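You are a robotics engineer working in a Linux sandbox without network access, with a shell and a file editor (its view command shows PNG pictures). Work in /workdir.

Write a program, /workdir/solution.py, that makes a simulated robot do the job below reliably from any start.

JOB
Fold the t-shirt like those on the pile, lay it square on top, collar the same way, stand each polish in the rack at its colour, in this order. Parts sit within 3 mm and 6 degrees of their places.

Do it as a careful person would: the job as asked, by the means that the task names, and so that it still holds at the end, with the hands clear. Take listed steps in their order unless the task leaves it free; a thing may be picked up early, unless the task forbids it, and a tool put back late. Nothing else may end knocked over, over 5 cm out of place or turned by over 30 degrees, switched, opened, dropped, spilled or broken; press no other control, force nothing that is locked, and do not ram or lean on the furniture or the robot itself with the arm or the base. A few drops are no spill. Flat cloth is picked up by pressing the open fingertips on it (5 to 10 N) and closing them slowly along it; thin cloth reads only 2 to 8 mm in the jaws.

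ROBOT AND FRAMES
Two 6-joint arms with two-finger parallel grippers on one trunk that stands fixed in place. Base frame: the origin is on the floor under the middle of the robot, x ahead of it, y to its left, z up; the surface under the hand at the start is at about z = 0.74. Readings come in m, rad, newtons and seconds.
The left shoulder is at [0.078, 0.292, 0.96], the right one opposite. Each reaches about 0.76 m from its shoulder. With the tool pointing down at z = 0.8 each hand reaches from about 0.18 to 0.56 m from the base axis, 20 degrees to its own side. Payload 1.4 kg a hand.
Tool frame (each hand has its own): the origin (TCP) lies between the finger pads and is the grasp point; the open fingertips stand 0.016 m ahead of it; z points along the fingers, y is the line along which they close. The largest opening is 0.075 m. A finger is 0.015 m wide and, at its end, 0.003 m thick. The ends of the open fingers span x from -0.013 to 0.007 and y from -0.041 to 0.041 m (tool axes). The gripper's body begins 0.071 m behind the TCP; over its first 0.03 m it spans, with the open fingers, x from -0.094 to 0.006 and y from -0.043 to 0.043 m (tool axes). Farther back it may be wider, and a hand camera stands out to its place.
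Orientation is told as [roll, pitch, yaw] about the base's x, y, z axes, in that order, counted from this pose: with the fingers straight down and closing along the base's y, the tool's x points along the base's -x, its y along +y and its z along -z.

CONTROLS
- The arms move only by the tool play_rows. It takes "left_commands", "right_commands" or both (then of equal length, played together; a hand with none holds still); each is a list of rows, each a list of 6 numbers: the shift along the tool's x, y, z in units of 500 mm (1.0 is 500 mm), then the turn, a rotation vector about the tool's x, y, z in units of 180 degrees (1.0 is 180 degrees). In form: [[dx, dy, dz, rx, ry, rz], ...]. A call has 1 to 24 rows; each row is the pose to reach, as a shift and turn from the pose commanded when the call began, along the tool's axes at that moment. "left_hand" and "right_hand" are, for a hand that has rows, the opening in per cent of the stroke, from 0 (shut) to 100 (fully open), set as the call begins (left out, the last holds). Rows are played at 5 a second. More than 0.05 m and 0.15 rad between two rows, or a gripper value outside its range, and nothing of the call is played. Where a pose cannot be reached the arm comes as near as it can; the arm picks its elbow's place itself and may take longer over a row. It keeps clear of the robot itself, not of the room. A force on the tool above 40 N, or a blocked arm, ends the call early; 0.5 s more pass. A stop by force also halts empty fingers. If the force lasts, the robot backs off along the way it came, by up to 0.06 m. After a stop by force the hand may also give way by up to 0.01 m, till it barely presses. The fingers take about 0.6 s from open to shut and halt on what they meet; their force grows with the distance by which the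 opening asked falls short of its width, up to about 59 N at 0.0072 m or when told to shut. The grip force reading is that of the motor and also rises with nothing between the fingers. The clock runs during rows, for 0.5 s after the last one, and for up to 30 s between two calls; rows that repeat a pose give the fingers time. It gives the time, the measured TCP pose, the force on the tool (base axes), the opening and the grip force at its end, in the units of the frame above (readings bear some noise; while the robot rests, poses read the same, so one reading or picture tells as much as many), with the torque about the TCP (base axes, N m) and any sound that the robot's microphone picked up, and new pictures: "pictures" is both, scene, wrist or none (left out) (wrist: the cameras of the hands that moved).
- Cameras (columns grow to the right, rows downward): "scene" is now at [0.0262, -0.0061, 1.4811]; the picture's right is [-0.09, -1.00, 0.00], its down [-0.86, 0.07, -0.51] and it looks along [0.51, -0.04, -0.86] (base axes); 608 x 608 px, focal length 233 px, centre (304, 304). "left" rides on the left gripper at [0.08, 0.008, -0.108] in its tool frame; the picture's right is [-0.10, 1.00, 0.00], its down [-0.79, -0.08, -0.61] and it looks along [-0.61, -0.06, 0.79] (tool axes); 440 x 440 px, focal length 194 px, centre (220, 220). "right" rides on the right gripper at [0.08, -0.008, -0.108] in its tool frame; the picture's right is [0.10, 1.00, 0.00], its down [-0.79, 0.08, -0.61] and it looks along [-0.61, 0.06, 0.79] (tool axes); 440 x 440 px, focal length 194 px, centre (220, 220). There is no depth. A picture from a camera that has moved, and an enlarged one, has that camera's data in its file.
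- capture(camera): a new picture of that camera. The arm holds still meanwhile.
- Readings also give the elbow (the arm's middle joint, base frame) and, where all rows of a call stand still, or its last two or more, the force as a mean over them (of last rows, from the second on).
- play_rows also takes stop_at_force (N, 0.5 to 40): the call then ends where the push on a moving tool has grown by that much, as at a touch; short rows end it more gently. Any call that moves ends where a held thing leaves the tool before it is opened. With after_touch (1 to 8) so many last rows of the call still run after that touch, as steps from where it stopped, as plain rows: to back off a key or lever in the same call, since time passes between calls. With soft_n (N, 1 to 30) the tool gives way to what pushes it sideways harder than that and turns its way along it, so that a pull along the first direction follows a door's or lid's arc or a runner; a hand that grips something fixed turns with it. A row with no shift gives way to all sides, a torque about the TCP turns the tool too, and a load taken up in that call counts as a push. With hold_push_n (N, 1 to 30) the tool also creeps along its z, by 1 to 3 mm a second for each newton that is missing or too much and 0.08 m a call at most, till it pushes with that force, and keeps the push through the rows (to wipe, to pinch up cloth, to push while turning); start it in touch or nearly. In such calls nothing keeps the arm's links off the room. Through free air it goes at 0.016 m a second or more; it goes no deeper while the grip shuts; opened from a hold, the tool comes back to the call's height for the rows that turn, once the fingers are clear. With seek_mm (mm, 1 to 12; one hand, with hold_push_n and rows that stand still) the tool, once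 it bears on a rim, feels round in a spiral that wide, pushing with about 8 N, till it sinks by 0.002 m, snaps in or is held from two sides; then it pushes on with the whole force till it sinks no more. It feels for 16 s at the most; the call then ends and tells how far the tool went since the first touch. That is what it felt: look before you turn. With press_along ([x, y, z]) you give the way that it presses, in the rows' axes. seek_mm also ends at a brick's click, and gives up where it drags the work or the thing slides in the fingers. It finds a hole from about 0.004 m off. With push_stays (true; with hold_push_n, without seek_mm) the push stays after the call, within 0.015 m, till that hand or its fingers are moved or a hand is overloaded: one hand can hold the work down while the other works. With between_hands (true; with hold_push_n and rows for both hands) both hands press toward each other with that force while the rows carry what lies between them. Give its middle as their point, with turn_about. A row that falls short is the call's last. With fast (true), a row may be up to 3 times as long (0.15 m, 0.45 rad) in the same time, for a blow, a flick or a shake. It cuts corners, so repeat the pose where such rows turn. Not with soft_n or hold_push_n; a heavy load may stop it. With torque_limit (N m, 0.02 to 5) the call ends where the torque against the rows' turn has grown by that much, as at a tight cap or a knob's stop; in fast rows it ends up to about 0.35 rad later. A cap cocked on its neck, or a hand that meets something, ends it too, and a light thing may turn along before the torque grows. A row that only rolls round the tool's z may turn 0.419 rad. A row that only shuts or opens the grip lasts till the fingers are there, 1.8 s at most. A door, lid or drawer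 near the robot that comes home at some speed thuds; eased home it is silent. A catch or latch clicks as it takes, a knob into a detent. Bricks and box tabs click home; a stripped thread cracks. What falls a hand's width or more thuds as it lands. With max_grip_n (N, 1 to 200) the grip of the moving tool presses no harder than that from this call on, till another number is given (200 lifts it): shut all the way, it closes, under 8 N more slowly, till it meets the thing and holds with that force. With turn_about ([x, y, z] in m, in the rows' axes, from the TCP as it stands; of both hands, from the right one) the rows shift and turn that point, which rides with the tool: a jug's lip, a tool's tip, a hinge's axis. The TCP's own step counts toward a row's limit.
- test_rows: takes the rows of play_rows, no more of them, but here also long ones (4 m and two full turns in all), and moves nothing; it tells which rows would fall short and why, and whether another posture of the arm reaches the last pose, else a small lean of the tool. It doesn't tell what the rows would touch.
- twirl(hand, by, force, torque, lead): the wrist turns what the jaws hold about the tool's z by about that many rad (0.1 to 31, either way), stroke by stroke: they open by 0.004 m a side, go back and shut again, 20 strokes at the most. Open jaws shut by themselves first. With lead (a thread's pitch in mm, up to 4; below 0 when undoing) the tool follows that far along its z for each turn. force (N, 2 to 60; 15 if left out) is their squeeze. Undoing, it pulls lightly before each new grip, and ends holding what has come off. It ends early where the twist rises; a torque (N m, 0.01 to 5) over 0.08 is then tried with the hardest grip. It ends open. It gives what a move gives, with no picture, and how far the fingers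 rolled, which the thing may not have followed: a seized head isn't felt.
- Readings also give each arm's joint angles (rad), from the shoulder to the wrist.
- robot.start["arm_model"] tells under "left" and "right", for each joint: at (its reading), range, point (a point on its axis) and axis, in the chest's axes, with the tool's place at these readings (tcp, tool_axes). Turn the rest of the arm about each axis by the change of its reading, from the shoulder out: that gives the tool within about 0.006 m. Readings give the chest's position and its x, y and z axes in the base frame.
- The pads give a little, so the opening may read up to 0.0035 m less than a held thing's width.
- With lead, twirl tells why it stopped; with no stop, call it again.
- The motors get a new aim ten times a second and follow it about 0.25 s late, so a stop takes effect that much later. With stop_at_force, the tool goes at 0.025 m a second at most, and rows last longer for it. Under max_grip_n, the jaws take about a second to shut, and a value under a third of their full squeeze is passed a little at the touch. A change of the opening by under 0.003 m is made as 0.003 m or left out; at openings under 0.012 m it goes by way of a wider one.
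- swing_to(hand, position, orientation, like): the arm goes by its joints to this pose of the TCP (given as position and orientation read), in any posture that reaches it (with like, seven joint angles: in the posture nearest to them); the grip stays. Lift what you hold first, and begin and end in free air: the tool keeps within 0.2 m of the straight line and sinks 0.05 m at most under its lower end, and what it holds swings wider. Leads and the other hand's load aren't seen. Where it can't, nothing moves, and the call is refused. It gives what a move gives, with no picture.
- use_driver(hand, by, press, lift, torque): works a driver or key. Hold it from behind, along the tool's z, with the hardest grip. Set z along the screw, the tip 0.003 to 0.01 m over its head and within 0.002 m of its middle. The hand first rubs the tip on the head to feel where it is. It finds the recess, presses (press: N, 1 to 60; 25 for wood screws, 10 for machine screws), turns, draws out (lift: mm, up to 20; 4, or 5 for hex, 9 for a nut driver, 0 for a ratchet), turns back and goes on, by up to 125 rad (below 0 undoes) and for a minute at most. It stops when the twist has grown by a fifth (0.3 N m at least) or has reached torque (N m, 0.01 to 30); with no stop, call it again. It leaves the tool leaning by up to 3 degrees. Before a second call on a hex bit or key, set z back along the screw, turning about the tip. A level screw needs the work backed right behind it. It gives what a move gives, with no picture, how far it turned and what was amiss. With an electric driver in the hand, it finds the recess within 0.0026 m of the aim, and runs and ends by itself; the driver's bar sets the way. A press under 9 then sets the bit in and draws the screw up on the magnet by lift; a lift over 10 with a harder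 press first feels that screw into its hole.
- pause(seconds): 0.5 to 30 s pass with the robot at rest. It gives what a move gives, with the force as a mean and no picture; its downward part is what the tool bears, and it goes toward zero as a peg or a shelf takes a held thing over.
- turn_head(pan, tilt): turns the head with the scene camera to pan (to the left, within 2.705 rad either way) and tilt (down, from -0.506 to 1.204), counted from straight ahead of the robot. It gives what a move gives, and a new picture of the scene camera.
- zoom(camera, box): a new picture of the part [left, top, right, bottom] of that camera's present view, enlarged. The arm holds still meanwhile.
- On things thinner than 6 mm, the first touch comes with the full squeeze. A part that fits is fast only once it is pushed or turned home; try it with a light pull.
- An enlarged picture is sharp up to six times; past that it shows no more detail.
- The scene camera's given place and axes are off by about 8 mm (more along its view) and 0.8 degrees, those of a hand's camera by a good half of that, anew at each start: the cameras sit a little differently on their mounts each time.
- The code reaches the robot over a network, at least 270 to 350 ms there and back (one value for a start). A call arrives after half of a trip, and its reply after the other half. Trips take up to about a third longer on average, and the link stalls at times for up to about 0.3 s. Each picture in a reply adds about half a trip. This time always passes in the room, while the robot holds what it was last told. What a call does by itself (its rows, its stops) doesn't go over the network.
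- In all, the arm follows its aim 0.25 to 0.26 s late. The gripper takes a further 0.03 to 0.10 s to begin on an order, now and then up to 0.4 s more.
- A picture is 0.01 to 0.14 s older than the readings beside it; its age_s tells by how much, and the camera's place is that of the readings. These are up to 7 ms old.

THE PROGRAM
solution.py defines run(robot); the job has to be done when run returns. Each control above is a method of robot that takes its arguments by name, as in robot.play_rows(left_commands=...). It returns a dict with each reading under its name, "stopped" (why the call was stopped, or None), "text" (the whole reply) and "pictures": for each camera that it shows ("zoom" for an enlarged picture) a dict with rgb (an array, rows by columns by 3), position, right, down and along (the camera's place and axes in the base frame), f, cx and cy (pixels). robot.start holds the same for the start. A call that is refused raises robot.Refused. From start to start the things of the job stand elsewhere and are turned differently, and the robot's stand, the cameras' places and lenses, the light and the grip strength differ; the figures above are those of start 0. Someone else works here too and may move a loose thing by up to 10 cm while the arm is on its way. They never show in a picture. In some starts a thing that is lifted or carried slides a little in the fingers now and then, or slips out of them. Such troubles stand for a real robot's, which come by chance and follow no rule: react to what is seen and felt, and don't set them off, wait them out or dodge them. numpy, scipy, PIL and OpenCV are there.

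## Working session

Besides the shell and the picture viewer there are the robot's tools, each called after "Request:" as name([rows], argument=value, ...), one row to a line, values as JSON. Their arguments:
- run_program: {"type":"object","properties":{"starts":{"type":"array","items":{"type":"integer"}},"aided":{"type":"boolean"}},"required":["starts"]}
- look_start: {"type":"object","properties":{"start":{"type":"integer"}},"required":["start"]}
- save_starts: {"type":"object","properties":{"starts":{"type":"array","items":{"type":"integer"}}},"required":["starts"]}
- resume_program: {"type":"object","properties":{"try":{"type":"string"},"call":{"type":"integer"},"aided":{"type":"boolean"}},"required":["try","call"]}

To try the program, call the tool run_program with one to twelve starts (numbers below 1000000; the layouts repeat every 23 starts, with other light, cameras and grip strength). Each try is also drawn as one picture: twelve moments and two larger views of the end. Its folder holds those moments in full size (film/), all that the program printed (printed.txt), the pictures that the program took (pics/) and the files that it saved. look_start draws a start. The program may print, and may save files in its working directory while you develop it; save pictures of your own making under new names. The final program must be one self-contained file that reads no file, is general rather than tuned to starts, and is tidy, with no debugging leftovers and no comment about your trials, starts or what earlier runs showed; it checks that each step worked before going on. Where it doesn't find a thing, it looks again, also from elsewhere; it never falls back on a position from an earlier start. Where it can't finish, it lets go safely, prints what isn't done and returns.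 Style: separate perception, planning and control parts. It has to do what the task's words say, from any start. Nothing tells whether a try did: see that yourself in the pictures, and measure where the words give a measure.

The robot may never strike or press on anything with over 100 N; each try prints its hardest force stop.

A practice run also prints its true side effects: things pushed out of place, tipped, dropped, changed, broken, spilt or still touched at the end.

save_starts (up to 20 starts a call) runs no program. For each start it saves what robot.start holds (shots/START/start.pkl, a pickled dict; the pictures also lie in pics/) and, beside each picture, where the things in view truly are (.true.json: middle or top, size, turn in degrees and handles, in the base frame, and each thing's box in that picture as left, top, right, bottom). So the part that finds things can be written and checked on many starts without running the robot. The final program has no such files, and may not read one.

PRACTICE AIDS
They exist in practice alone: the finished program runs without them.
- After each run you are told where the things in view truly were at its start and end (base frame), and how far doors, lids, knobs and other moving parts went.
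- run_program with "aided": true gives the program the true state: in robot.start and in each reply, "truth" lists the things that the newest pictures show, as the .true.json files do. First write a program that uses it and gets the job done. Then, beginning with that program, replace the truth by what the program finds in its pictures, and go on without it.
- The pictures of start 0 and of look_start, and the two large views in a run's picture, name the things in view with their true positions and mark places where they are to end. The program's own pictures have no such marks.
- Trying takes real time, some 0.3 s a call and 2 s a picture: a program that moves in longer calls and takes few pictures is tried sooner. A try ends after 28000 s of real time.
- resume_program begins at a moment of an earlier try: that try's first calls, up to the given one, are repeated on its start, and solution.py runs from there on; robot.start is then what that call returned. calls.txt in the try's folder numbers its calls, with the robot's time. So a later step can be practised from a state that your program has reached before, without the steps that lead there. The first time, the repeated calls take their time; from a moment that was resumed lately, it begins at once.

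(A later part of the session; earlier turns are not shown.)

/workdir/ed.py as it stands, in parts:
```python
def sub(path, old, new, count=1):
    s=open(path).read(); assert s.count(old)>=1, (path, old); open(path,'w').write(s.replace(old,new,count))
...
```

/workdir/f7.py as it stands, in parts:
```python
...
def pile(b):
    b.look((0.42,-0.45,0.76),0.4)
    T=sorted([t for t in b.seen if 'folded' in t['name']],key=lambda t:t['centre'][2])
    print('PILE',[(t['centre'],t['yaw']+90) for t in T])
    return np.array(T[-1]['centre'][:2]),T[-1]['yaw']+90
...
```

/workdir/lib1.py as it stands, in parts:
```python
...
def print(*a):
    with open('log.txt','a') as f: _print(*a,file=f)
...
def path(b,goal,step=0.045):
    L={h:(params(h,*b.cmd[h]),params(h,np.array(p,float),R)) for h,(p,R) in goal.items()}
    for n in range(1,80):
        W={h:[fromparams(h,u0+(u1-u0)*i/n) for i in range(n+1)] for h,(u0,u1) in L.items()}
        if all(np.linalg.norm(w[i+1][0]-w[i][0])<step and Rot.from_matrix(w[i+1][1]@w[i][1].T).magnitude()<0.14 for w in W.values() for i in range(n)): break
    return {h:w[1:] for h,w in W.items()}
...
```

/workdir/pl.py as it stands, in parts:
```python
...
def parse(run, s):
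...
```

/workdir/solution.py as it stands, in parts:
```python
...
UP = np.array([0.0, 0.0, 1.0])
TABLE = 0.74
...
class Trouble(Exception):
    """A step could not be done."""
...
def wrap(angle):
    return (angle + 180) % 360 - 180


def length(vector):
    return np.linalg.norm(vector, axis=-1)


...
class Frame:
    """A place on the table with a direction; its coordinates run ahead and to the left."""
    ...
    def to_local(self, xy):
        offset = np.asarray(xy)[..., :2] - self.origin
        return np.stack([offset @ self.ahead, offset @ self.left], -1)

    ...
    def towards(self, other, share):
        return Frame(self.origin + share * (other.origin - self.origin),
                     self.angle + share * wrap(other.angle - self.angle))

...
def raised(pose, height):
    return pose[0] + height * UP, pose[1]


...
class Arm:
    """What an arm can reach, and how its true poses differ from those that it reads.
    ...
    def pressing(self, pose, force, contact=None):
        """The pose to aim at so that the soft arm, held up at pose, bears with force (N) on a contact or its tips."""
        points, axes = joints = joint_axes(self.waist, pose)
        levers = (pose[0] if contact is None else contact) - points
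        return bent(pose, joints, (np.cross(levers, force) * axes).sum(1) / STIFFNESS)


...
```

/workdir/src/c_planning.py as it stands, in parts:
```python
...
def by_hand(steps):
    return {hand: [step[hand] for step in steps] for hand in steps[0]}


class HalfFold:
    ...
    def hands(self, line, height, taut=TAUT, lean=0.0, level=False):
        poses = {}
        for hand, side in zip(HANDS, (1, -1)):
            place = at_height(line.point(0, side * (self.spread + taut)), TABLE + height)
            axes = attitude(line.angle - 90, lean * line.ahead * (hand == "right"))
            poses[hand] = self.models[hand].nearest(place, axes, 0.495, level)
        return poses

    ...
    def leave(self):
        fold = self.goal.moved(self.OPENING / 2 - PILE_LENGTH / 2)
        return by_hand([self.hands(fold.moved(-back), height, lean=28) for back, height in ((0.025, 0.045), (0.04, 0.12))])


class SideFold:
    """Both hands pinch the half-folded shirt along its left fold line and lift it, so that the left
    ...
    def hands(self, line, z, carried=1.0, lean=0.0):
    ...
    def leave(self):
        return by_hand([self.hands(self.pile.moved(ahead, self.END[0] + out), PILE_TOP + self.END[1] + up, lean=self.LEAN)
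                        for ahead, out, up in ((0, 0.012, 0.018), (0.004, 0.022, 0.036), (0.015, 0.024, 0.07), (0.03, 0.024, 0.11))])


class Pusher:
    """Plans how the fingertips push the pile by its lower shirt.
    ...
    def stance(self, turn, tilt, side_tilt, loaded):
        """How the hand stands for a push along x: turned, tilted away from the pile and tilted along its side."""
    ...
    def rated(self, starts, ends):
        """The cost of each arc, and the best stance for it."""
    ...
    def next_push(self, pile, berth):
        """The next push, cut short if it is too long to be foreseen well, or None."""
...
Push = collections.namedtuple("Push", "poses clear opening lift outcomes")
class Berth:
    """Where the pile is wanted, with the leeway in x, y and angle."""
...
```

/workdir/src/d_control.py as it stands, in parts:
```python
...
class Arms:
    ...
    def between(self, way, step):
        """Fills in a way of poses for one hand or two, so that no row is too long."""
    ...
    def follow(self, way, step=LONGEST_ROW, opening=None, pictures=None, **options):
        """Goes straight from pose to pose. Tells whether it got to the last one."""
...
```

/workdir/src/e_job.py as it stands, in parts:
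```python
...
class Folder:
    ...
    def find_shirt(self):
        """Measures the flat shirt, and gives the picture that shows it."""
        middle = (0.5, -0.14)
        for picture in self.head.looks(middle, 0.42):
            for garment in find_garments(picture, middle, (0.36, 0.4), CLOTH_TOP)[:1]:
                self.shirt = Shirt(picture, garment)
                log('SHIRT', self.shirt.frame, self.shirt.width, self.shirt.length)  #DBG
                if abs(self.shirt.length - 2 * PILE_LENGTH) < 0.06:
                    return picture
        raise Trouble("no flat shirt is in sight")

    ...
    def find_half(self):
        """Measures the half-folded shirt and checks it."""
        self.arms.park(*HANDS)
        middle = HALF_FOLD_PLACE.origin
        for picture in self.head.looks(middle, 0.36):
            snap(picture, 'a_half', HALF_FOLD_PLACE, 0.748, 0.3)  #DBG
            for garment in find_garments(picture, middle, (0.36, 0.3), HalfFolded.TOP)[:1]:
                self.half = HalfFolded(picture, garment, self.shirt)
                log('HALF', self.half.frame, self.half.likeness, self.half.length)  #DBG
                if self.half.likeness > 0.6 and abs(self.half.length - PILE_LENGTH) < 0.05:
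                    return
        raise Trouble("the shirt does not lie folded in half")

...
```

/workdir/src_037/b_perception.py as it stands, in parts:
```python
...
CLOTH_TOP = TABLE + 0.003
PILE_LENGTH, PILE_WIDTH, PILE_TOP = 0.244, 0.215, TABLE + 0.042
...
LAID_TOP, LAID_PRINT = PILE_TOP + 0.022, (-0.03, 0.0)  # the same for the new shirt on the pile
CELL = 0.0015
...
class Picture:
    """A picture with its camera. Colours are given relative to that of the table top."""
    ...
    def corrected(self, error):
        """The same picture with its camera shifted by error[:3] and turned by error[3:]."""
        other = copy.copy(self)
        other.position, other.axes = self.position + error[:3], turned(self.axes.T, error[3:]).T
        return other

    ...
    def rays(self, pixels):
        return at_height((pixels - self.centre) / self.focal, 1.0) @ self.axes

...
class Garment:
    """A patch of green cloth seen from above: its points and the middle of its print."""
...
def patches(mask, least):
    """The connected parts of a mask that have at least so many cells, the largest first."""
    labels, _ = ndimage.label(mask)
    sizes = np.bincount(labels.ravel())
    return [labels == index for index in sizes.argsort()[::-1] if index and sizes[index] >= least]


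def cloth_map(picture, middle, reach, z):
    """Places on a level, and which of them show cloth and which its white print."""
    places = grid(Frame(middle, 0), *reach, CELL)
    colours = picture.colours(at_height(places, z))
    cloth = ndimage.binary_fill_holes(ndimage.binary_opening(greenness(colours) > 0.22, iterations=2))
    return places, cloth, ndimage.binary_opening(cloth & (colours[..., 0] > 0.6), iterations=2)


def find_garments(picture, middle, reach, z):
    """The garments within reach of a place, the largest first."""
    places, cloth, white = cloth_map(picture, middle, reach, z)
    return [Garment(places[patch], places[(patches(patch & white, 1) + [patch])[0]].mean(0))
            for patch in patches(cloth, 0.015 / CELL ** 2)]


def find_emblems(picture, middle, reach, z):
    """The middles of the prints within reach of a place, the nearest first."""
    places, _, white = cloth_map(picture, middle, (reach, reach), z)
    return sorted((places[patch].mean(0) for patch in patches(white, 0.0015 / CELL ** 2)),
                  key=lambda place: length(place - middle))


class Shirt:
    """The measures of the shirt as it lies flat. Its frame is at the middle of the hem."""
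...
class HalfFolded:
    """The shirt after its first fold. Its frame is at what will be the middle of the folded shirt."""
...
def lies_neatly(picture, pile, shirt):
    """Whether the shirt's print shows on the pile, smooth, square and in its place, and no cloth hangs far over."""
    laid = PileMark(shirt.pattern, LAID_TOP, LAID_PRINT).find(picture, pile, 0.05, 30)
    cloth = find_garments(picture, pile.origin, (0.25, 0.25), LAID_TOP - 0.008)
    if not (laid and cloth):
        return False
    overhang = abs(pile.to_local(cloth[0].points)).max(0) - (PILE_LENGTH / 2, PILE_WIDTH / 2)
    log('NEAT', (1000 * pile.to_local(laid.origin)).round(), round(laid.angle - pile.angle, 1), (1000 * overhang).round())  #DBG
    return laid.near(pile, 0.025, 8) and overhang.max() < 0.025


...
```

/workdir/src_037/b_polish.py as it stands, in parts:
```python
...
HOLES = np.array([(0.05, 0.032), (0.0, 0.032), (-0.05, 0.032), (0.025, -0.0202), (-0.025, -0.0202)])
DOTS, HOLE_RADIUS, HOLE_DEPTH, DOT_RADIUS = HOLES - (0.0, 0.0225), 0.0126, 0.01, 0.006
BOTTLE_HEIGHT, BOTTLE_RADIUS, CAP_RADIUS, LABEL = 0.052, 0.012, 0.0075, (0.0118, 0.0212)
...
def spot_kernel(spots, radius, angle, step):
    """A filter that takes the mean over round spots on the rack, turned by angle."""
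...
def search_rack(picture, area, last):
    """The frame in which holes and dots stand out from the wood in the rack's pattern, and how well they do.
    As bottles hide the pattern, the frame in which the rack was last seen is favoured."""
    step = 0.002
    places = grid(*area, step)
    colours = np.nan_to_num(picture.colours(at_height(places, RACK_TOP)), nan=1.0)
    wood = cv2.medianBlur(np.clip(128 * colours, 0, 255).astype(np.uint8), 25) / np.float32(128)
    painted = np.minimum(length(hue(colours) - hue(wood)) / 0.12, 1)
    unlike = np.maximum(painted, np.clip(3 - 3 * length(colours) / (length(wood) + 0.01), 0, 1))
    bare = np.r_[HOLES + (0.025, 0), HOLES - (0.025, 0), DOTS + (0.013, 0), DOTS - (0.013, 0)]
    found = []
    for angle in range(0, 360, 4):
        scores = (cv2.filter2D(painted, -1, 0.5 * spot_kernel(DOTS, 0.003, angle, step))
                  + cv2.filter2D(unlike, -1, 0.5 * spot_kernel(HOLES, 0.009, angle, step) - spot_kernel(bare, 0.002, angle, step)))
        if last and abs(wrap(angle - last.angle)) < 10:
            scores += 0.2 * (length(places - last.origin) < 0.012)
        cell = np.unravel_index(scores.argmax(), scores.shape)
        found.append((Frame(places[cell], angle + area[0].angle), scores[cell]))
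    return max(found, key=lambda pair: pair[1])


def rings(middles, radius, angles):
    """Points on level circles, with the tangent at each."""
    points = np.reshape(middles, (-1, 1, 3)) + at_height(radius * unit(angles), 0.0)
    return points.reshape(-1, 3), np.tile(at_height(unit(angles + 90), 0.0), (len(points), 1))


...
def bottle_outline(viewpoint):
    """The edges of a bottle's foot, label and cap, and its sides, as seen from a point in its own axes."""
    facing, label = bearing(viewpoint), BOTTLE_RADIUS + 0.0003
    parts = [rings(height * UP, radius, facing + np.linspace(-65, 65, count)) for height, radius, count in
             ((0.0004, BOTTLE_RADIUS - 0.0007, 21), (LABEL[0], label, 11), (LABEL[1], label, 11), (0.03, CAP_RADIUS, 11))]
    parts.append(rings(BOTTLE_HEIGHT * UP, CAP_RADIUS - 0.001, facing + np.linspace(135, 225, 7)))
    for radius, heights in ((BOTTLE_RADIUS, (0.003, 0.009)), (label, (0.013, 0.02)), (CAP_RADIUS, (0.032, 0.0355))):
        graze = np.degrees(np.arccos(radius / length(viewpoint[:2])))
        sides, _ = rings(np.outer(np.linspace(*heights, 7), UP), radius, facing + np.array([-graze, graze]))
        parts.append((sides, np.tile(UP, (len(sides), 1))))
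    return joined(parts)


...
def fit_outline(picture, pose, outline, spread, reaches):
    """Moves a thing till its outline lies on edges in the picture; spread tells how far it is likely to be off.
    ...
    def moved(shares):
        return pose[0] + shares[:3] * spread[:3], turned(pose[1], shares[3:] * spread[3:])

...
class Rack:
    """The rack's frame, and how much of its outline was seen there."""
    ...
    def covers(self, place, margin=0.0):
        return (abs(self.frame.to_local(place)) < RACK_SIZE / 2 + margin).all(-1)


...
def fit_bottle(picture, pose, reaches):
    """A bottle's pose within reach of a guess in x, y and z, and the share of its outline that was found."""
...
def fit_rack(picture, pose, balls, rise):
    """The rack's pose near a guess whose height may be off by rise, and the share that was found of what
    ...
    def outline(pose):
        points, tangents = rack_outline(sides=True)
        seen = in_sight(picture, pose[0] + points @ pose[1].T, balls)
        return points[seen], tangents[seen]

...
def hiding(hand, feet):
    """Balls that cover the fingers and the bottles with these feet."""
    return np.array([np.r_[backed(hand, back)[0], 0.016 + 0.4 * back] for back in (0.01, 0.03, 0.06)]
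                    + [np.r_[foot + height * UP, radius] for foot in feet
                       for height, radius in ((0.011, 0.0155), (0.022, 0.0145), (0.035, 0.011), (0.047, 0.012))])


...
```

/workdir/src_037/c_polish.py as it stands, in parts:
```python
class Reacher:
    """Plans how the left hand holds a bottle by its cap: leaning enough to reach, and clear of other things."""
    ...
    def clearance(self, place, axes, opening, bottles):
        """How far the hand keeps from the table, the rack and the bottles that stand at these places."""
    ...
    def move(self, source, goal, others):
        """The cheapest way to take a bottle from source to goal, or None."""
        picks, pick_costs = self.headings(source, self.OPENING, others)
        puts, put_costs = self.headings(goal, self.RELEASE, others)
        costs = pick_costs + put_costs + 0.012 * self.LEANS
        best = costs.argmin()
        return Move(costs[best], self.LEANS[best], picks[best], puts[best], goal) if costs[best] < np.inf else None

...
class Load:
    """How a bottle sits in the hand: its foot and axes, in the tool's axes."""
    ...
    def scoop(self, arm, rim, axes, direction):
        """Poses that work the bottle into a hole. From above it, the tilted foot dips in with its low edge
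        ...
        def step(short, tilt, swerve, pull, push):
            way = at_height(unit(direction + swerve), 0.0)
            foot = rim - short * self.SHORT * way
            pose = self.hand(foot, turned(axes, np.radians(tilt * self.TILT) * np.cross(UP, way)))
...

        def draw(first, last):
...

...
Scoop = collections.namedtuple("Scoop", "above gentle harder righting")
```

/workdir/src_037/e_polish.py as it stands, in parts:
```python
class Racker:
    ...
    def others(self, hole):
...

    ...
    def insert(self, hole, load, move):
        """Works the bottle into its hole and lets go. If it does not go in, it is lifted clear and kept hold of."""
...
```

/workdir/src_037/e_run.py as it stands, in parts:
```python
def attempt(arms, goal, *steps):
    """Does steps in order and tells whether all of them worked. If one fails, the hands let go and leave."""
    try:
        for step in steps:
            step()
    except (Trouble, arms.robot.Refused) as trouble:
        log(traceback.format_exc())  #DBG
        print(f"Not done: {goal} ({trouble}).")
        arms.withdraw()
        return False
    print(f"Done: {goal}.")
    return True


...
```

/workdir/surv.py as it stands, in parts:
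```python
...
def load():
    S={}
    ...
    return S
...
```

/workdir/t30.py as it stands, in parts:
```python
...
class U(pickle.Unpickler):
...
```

```bash
cd /workdir && cat > mkfinal.sh <<'E'
#!/bin/bash
cd /workdir; cat src/[a-e]_*.py | grep -v '#DBG$' > ${1:-final.py}; python3 -m py_compile ${1:-final.py}; wc -l ${1:-final.py}
E
chmod +x mkfinal.sh; ./mkfinal.sh; grep -n -E "log\(|keep\(|snap\(|RECORD|SHOTS|last_plan|DBG|open\(" final.py; awk 'length>120{print FILENAME":"NR": "length}' final.py | wc -l;  awk 'length>120{print NR": "length}' final.py | tr '\n' ' '; python3 -m pyflakes final.py 2>&1 | head; python3 - <<'E'
import ast,re,collections
s=open('/workdir/final.py').read(); t=ast.parse(s)
names=set()
for n in ast.walk(t):
    if isinstance(n,(ast.FunctionDef,ast.ClassDef)): names.add(n.name)
    if isinstance(n,ast.Name) and isinstance(n.ctx,ast.Store): names.add(n.id)
    if isinstance(n,ast.Attribute) and isinstance(n.ctx,ast.Store): names.add(n.attr)
    if isinstance(n,ast.arg): names.add(n.arg)
print([n for n in names if len(re.findall(r'\b'+n+r'\b',s))<2])
E
```

```text
1845 final.py
22
598: 131 628: 122 732: 135 742: 122 749: 121 780: 130 859: 123 904: 121 913: 122 914: 133 960: 124 1047: 128 1071: 128 1079: 125 1136: 121 1154: 128 1212: 125 1339: 131 1690: 124 1774: 121 1796: 122 1809: 126 
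python3.13: No module named pyflakes
[]
```

```bash
cd /workdir && for f in src/[a-e]_*.py; do awk -v f=$f 'length>120 && !/#DBG$/{print f":"NR": "$0}' $f; done
```

```text
src/b_polish.py:43:                   + cv2.filter2D(unlike, -1, 0.5 * spot_kernel(HOLES, 0.009, angle, step) - spot_kernel(bare, 0.002, angle, step)))
src/b_polish.py:73:              ((0.0004, BOTTLE_RADIUS - 0.0007, 21), (LABEL[0], label, 11), (LABEL[1], label, 11), (0.03, CAP_RADIUS, 11))]
src/b_polish.py:177:     hidden = (length(np.cross(rays[:, None], middles)) < balls[:, 3]) & (rays @ middles.T < length(points - picture.position)[:, None])
src/b_polish.py:187:     right, down = (cv2.remap(ndimage.gaussian_filter(shades, (1.2, 1.2, 0), order + (0,)), pixels, None, cv2.INTER_LINEAR)
src/b_polish.py:194:     return np.stack(np.meshgrid(*(step * np.arange(-round(reach / step), round(reach / step) + 1) for reach in reaches)),
src/b_polish.py:225:     return fit_outline(picture, pose, outline(pose), np.array([0.003, 0.003, rise / 2, 0.02, 0.02, 0.02]), (0.003, 0.002, 0.0012))
src/c_planning.py:56:         return by_hand([self.hands(fold.moved(-back), height, lean=28) for back, height in ((0.025, 0.045), (0.04, 0.12))])
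src/c_planning.py:102:         return by_hand([self.hands(self.line.towards(top, t), TABLE + rise * t, 0.01) for t in (0.1, 0.3, 0.5, 0.7, 0.9)]
src/c_planning.py:111:         return by_hand([self.hands(self.pile.moved(ahead, self.END[0] + out), PILE_TOP + self.END[1] + up, lean=self.LEAN)
src/c_planning.py:112:                         for ahead, out, up in ((0, 0.012, 0.018), (0.004, 0.022, 0.036), (0.015, 0.024, 0.07), (0.03, 0.024, 0.11))])
src/c_planning.py:158:         offset = np.r_[-points[touching, 0], 0 if jaws_level else -points[touching, 1], self.CLEARANCE - points[:, 2].min()]
src/c_planning.py:245:             costs = self.rated(np.insert(plans[:, :-1], 0, here, 1), plans)[0].sum(1) + np.where(miss < 0.6, 0.1 * miss, np.inf)
src/c_planning.py:270:         sweep = np.hypot(length(there[:2] - pile.origin), np.sqrt(self.LEVER_SQUARED) * np.radians(wrap(there[2] - pile.angle)))
src/c_planning.py:279:         return Push(poses, clear, stance.opening, (braced[0] - poses[0][0])[2], [Frame(place, place[2]) for place in places])
src/c_polish.py:24:         fingers = [(x, side * min(opening / 2 + 0.003 + 0.34 * back, 0.043), -back) for back in np.arange(0, 0.12, 0.015)
src/c_polish.py:42:             room = np.minimum(room, self.clearance(*self.pose(base + 0.007 * UP, headings, leans + Load.TILT), opening, others))
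src/c_polish.py:100:         return Scoop(raised(step(1, 1, 0, 0, 0), 0.007), [step(1, 1, 0, 0, push) for push in (0, 0.5, 0.9)] + draw(0.2, 0.9),
src/d_control.py:123:         return self.follow({hand: [raised(pose, 0.005), raised(pose, -0.006)] + [self.models[hand].pressing(pose, -force * UP)] * 4
src/e_polish.py:49:         """A picture from the hand's camera, a bottle's pose within reach of a guess, and the share of it that was found."""
src/e_polish.py:141:             self.arms.follow({"left": [raised(self.arms.pose("left"), 0.014), load.hand(rim + 0.022 * UP, axes)]}, 0.008)
src/e_polish.py:164:             near = [hole for hole, foot in self.feet.items() if foot[1] < self.SHIRT_REACH and not self.rack.covers(foot)]
src/e_polish.py:177:             moves = ((hole, self.reacher.move(self.feet[hole], self.rack.seats[hole], self.others(hole))) for hole in waiting)
```

```bash
cd /workdir && python3 - <<'E'
from ed import *
b='src/b_polish.py'
sub(b,'''        scores = (cv2.filter2D(painted, -1, 0.5 * spot_kernel(DOTS, 0.003, angle, step))
                  + cv2.filter2D(unlike, -1, 0.5 * spot_kernel(HOLES, 0.009, angle, step) - spot_kernel(bare, 0.002, angle, step)))
''','''        dots, holes, between = (spot_kernel(spots, radius, angle, step)
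                                for spots, radius in ((DOTS, 0.003), (HOLES, 0.009), (bare, 0.002)))
        scores = cv2.filter2D(painted, -1, 0.5 * dots) + cv2.filter2D(unlike, -1, 0.5 * holes - between)
''')
sub(b,'''    parts = [rings(height * UP, radius, facing + np.linspace(-65, 65, count)) for height, radius, count in
             ((0.0004, BOTTLE_RADIUS - 0.0007, 21), (LABEL[0], label, 11), (LABEL[1], label, 11), (0.03, CAP_RADIUS, 11))]
''','''    edges = (0.0004, BOTTLE_RADIUS - 0.0007, 21), (LABEL[0], label, 11), (LABEL[1], label, 11), (0.03, CAP_RADIUS, 11)
    parts = [rings(height * UP, radius, facing + np.linspace(-65, 65, count)) for height, radius, count in edges]
''')
sub(b,'''    hidden = (length(np.cross(rays[:, None], middles)) < balls[:, 3]) & (rays @ middles.T < length(points - picture.position)[:, None])
''','''    nearer = rays @ middles.T < length(points - picture.position)[:, None]
    hidden = nearer & (length(np.cross(rays[:, None], middles)) < balls[:, 3])
''')
sub(b,'''    right, down = (cv2.remap(ndimage.gaussian_filter(shades, (1.2, 1.2, 0), order + (0,)), pixels, None, cv2.INTER_LINEAR)
                   for order in ((0, 1), (1, 0)))
''','''    right, down = (cv2.remap(ndimage.gaussian_filter(shades, (1.2, 1.2, 0), order), pixels, None, cv2.INTER_LINEAR)
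                   for order in ((0, 1, 0), (1, 0, 0)))
''')
sub(b,'''    return np.stack(np.meshgrid(*(step * np.arange(-round(reach / step), round(reach / step) + 1) for reach in reaches)),
                    -1).reshape(-1, 3)
''','''    counts = [round(reach / step) for reach in reaches]
    return step * np.stack(np.meshgrid(*(np.arange(-count, count + 1) for count in counts)), -1).reshape(-1, 3)
''')
sub(b,'''    return fit_outline(picture, pose, outline(pose), np.array([0.003, 0.003, rise / 2, 0.02, 0.02, 0.02]), (0.003, 0.002, 0.0012))
''','''    spread = np.array([0.003, 0.003, rise / 2, 0.02, 0.02, 0.02])
    return fit_outline(picture, pose, outline(pose), spread, (0.003, 0.002, 0.0012))
''')
p='src/c_planning.py'
sub(p,'''        return by_hand([self.hands(fold.moved(-back), height, lean=28) for back, height in ((0.025, 0.045), (0.04, 0.12))])
''','''        return by_hand([self.hands(fold.moved(-back), up, lean=28) for back, up in ((0.025, 0.045), (0.04, 0.12))])
''')
sub(p,'''        return by_hand([self.hands(self.line.towards(top, t), TABLE + rise * t, 0.01) for t in (0.1, 0.3, 0.5, 0.7, 0.9)]
                       + [self.hands(top.towards(start, t), TABLE + rise, t) for t in (0.25, 0.5, 0.75, 1)])
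''','''        up = [self.hands(self.line.towards(top, t), TABLE + rise * t, 0.01) for t in (0.1, 0.3, 0.5, 0.7, 0.9)]
        return by_hand(up + [self.hands(top.towards(start, t), TABLE + rise, t) for t in (0.25, 0.5, 0.75, 1)])
''')
sub(p,'''        return by_hand([self.hands(self.pile.moved(ahead, self.END[0] + out), PILE_TOP + self.END[1] + up, lean=self.LEAN)
                        for ahead, out, up in ((0, 0.012, 0.018), (0.004, 0.022, 0.036), (0.015, 0.024, 0.07), (0.03, 0.024, 0.11))])
''','''        line, z = self.pile.moved(0, self.END[0]), PILE_TOP + self.END[1]
        steps = (0, 0.012, 0.018), (0.004, 0.022, 0.036), (0.015, 0.024, 0.07), (0.03, 0.024, 0.11)
        return by_hand([self.hands(line.moved(ahead, out), z + up, lean=self.LEAN) for ahead, out, up in steps])
''')
sub(p,'''        offset = np.r_[-points[touching, 0], 0 if jaws_level else -points[touching, 1], self.CLEARANCE - points[:, 2].min()]
''','''        offset = -np.r_[points[touching, :2] * (1, not jaws_level), points[:, 2].min() - self.CLEARANCE]
''')
sub(p,'''            costs = self.rated(np.insert(plans[:, :-1], 0, here, 1), plans)[0].sum(1) + np.where(miss < 0.6, 0.1 * miss, np.inf)
''','''            costs = self.rated(np.insert(plans[:, :-1], 0, here, 1), plans)[0].sum(1)
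            costs += np.where(miss < 0.6, 0.1 * miss, np.inf)
''')
sub(p,'''        sweep = np.hypot(length(there[:2] - pile.origin), np.sqrt(self.LEVER_SQUARED) * np.radians(wrap(there[2] - pile.angle)))
''','''        turn = np.radians(wrap(there[2] - pile.angle))
        sweep = np.sqrt(length(there[:2] - pile.origin) ** 2 + self.LEVER_SQUARED * turn ** 2)
''')
sub(p,'''        return Push(poses, clear, stance.opening, (braced[0] - poses[0][0])[2], [Frame(place, place[2]) for place in places])
''','''        outcomes = [Frame(place, place[2]) for place in places]
        return Push(poses, clear, stance.opening, (braced[0] - poses[0][0])[2], outcomes)
''')
c='src/c_polish.py'
sub(c,'''        fingers = [(x, side * min(opening / 2 + 0.003 + 0.34 * back, 0.043), -back) for back in np.arange(0, 0.12, 0.015)
''','''        fingers = [(x, side * min(opening / 2 + 0.003 + 0.34 * back, 0.043), -back)
                   for back in np.arange(0, 0.12, 0.015)
''')
sub(c,'''            room = np.minimum(room, self.clearance(*self.pose(base + 0.007 * UP, headings, leans + Load.TILT), opening, others))
''','''            scooping = self.pose(base + 0.007 * UP, headings, leans + Load.TILT)
            room = np.minimum(room, self.clearance(*scooping, opening, others))
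''')
sub(c,'''        return Scoop(raised(step(1, 1, 0, 0, 0), 0.007), [step(1, 1, 0, 0, push) for push in (0, 0.5, 0.9)] + draw(0.2, 0.9),
                     draw(1.1, 1.8), [step(0, 1 - t, 0, 0.8 * (1 - t), 1 + 1.5 * t) for t in (0.25, 0.5, 0.75, 1, 1)])
''','''        dip = [step(1, 1, 0, 0, push) for push in (0, 0.5, 0.9)]
        righting = [step(0, 1 - t, 0, 0.8 * (1 - t), 1 + 1.5 * t) for t in (0.25, 0.5, 0.75, 1, 1)]
        return Scoop(raised(dip[0], 0.007), dip + draw(0.2, 0.9), draw(1.1, 1.8), righting)
''')
d='src/d_control.py'
sub(d,'''        return self.follow({hand: [raised(pose, 0.005), raised(pose, -0.006)] + [self.models[hand].pressing(pose, -force * UP)] * 4
                            for hand, pose in poses.items()}, step=0.02)
''','''        bearing_down = {hand: [self.models[hand].pressing(pose, -force * UP)] * 4 for hand, pose in poses.items()}
        self.follow({hand: [raised(pose, 0.005), raised(pose, -0.006)] + bearing_down[hand]
                     for hand, pose in poses.items()}, step=0.02)
''')
e='src/e_polish.py'
sub(e,"""A picture from the hand's camera, a bottle's pose within reach of a guess, and the share of it that was found.""","""A picture from the hand's camera, a bottle's pose within reach of a guess, and the share found of it.""")
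sub(e,'''            self.arms.follow({"left": [raised(self.arms.pose("left"), 0.014), load.hand(rim + 0.022 * UP, axes)]}, 0.008)
''','''            out = [raised(self.arms.pose("left"), 0.014), load.hand(rim + 0.022 * UP, axes)]
            self.arms.follow({"left": out}, 0.008)
''')
sub(e,'''            near = [hole for hole, foot in self.feet.items() if foot[1] < self.SHIRT_REACH and not self.rack.covers(foot)]
''','''            near = [hole for hole, foot in self.feet.items()
                    if foot[1] < self.SHIRT_REACH and not self.rack.covers(foot)]
''')
sub(e,'''            moves = ((hole, self.reacher.move(self.feet[hole], self.rack.seats[hole], self.others(hole))) for hole in waiting)
''','''            moves = ((hole, self.reacher.move(self.feet[hole], self.rack.seats[hole], self.others(hole)))
                     for hole in waiting)
''')
j='src/e_job.py'
sub(j,'''            for garment in find_garments(picture, middle, (0.36, 0.4), CLOTH_TOP)[:1]:
                self.shirt = Shirt(picture, garment)
''','''            with contextlib.suppress(Trouble):
                self.shirt = Shirt(picture, find_garment(picture, middle, (0.36, 0.4), CLOTH_TOP))
''')
sub(j,'''            for garment in find_garments(picture, middle, (0.36, 0.3), HalfFolded.TOP)[:1]:
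                self.half = HalfFolded(picture, garment, self.shirt)
''','''            with contextlib.suppress(Trouble):
                self.half = HalfFolded(picture, find_garment(picture, middle, (0.36, 0.3), HalfFolded.TOP), self.shirt)
''')
q='src/b_perception.py'
between(q,'def find_garments','def find_emblems','''def find_garment(picture, middle, reach, z):
    """The largest garment within reach of a place."""
    places, cloth, white = cloth_map(picture, middle, reach, z)
    for patch in patches(cloth, 0.015 / CELL ** 2):
        return Garment(places[patch], places[(patches(patch & white, 1) + [patch])[0]].mean(0))
    raise Trouble("no garment is in sight")


''')
sub(q,'''    cloth = find_garments(picture, pile.origin, (0.25, 0.25), LAID_TOP - 0.008)
    if not (laid and cloth):
        return False
    overhang = abs(pile.to_local(cloth[0].points)).max(0)''','''    if not laid:
        return False
    cloth = find_garment(picture, pile.origin, (0.25, 0.25), LAID_TOP - 0.008)
    overhang = abs(pile.to_local(cloth.points)).max(0)''')
sub('src/e_run.py','except (Trouble, arms.robot.Refused) as trouble:','except (Trouble, arms.robot.Refused, ValueError, IndexError) as trouble:')
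E
./mkfinal.sh; awk 'length>120{print NR": "length}' final.py; ./mk.sh x12.py; python3 fake.py 2 21; python3 - <<'E'
import sys,os,pickle,glob,numpy as np
os.chdir('/tmp'); sys.path.insert(0,'/workdir')
import solution as S, sol037 as O
from t30 import U
# regression of perception and planning against the last version
r=U(open('/workdir/runs/037_start3021/record.pkl','rb')).load()
for name,pic,col,err,tr,c in [l for l in r['looks'] if l[0]=='looks'][2:5]:
    out=[]
    for M in (S,O):
        p=M.Picture(pic,col).corrected(err); k=M.Rack(p); out.append((k.frame.row,k.likeness))
    print(out)
sh=[s for s in r['shots'] if 'rack_pose' in s][2]
for M in (S,O):
    p=M.Picture(sh['picture'],150.0); print(M.fit_bottle(p,sh['guess'],sh['reaches'])[0][0], M.fit_rack(p,sh['rack_pose'],M.hiding(sh['hand'],[sh['first'][0]]),0.0075)[0][0])
    pu=M.Pusher(M.Arm('right'),False,0.2); q=pu.next_push(M.Frame((0.45,-0.55),3),M.Berth(M.PILE_STAGE,M.STAGE_LEEWAY)); print(q.poses[-1][0],q.lift,len(q.poses))
    half=type('H',(),dict(frame=M.HALF_FOLD_PLACE,end_at=lambda l:0.09)); f=M.SideFold({h:M.Arm(h) for h in M.HANDS},half,M.PILE_STAGE); print(f.leave()['left'][1][0],f.leave()['right'][3][0])
    L=M.Load(M.Reacher.pose(np.array([.6,.3,.74]),0,30),(np.array([.6,.3,.74]),np.eye(3))); sc=L.scoop(M.Arm('left'),np.array([.6,.3,.76]),M.Reacher.pose(np.zeros(3),0,30)[1],180); print(sc.above[0],sc.gentle[4][0],sc.righting[2][0])
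E
```

```text
1860 final.py
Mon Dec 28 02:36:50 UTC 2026
start 2
Done: getting ready.
Done: making room for the shirt.
Done: folding the shirt onto the pile.
Done: leaving the pile in its place.
Done: standing the polishes in the rack.
  time 287
start 21
Done: getting ready.
Done: making room for the shirt.
Done: folding the shirt onto the pile.
Done: leaving the pile in its place.
Done: standing the polishes in the rack.
  time 261
[(array([  0.6323,   0.2697, 125.0086]), np.float32(0.7814543)), (array([  0.6323,   0.2697, 125.0086]), np.float32(0.7814543))]
[(array([  0.6323,   0.2697, 124.9796]), np.float32(0.7749262)), (array([  0.6323,   0.2697, 124.9796]), np.float32(0.7749262))]
[(array([  0.6323,   0.2697, 124.9806]), np.float32(0.7744276)), (array([  0.6323,   0.2697, 124.9806]), np.float32(0.7744276))]
[0.6269 0.3058 0.7788] [0.6282 0.2713 0.7603]
[ 0.5262 -0.5439  0.7465] -0.0021083863155180183 8
[ 0.3125 -0.2371  0.833 ] [ 0.2877 -0.3992  0.907 ]
[0.6037 0.3    0.8031] [0.5959 0.2977 0.789 ] [0.5911 0.3    0.7831]
[0.6269 0.3058 0.7788] [0.6282 0.2713 0.7603]
[ 0.5262 -0.5439  0.7475] -0.0021004936145577746 8
[ 0.3125 -0.2371  0.833 ] [ 0.2877 -0.3992  0.907 ]
[0.6037 0.3    0.8031] [0.5959 0.2977 0.789 ] [0.5911 0.3    0.7831]
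```

```bash
cd /workdir && cp -r src src_038 && cp solution.py sol038.py
```

```text
(no output)
```

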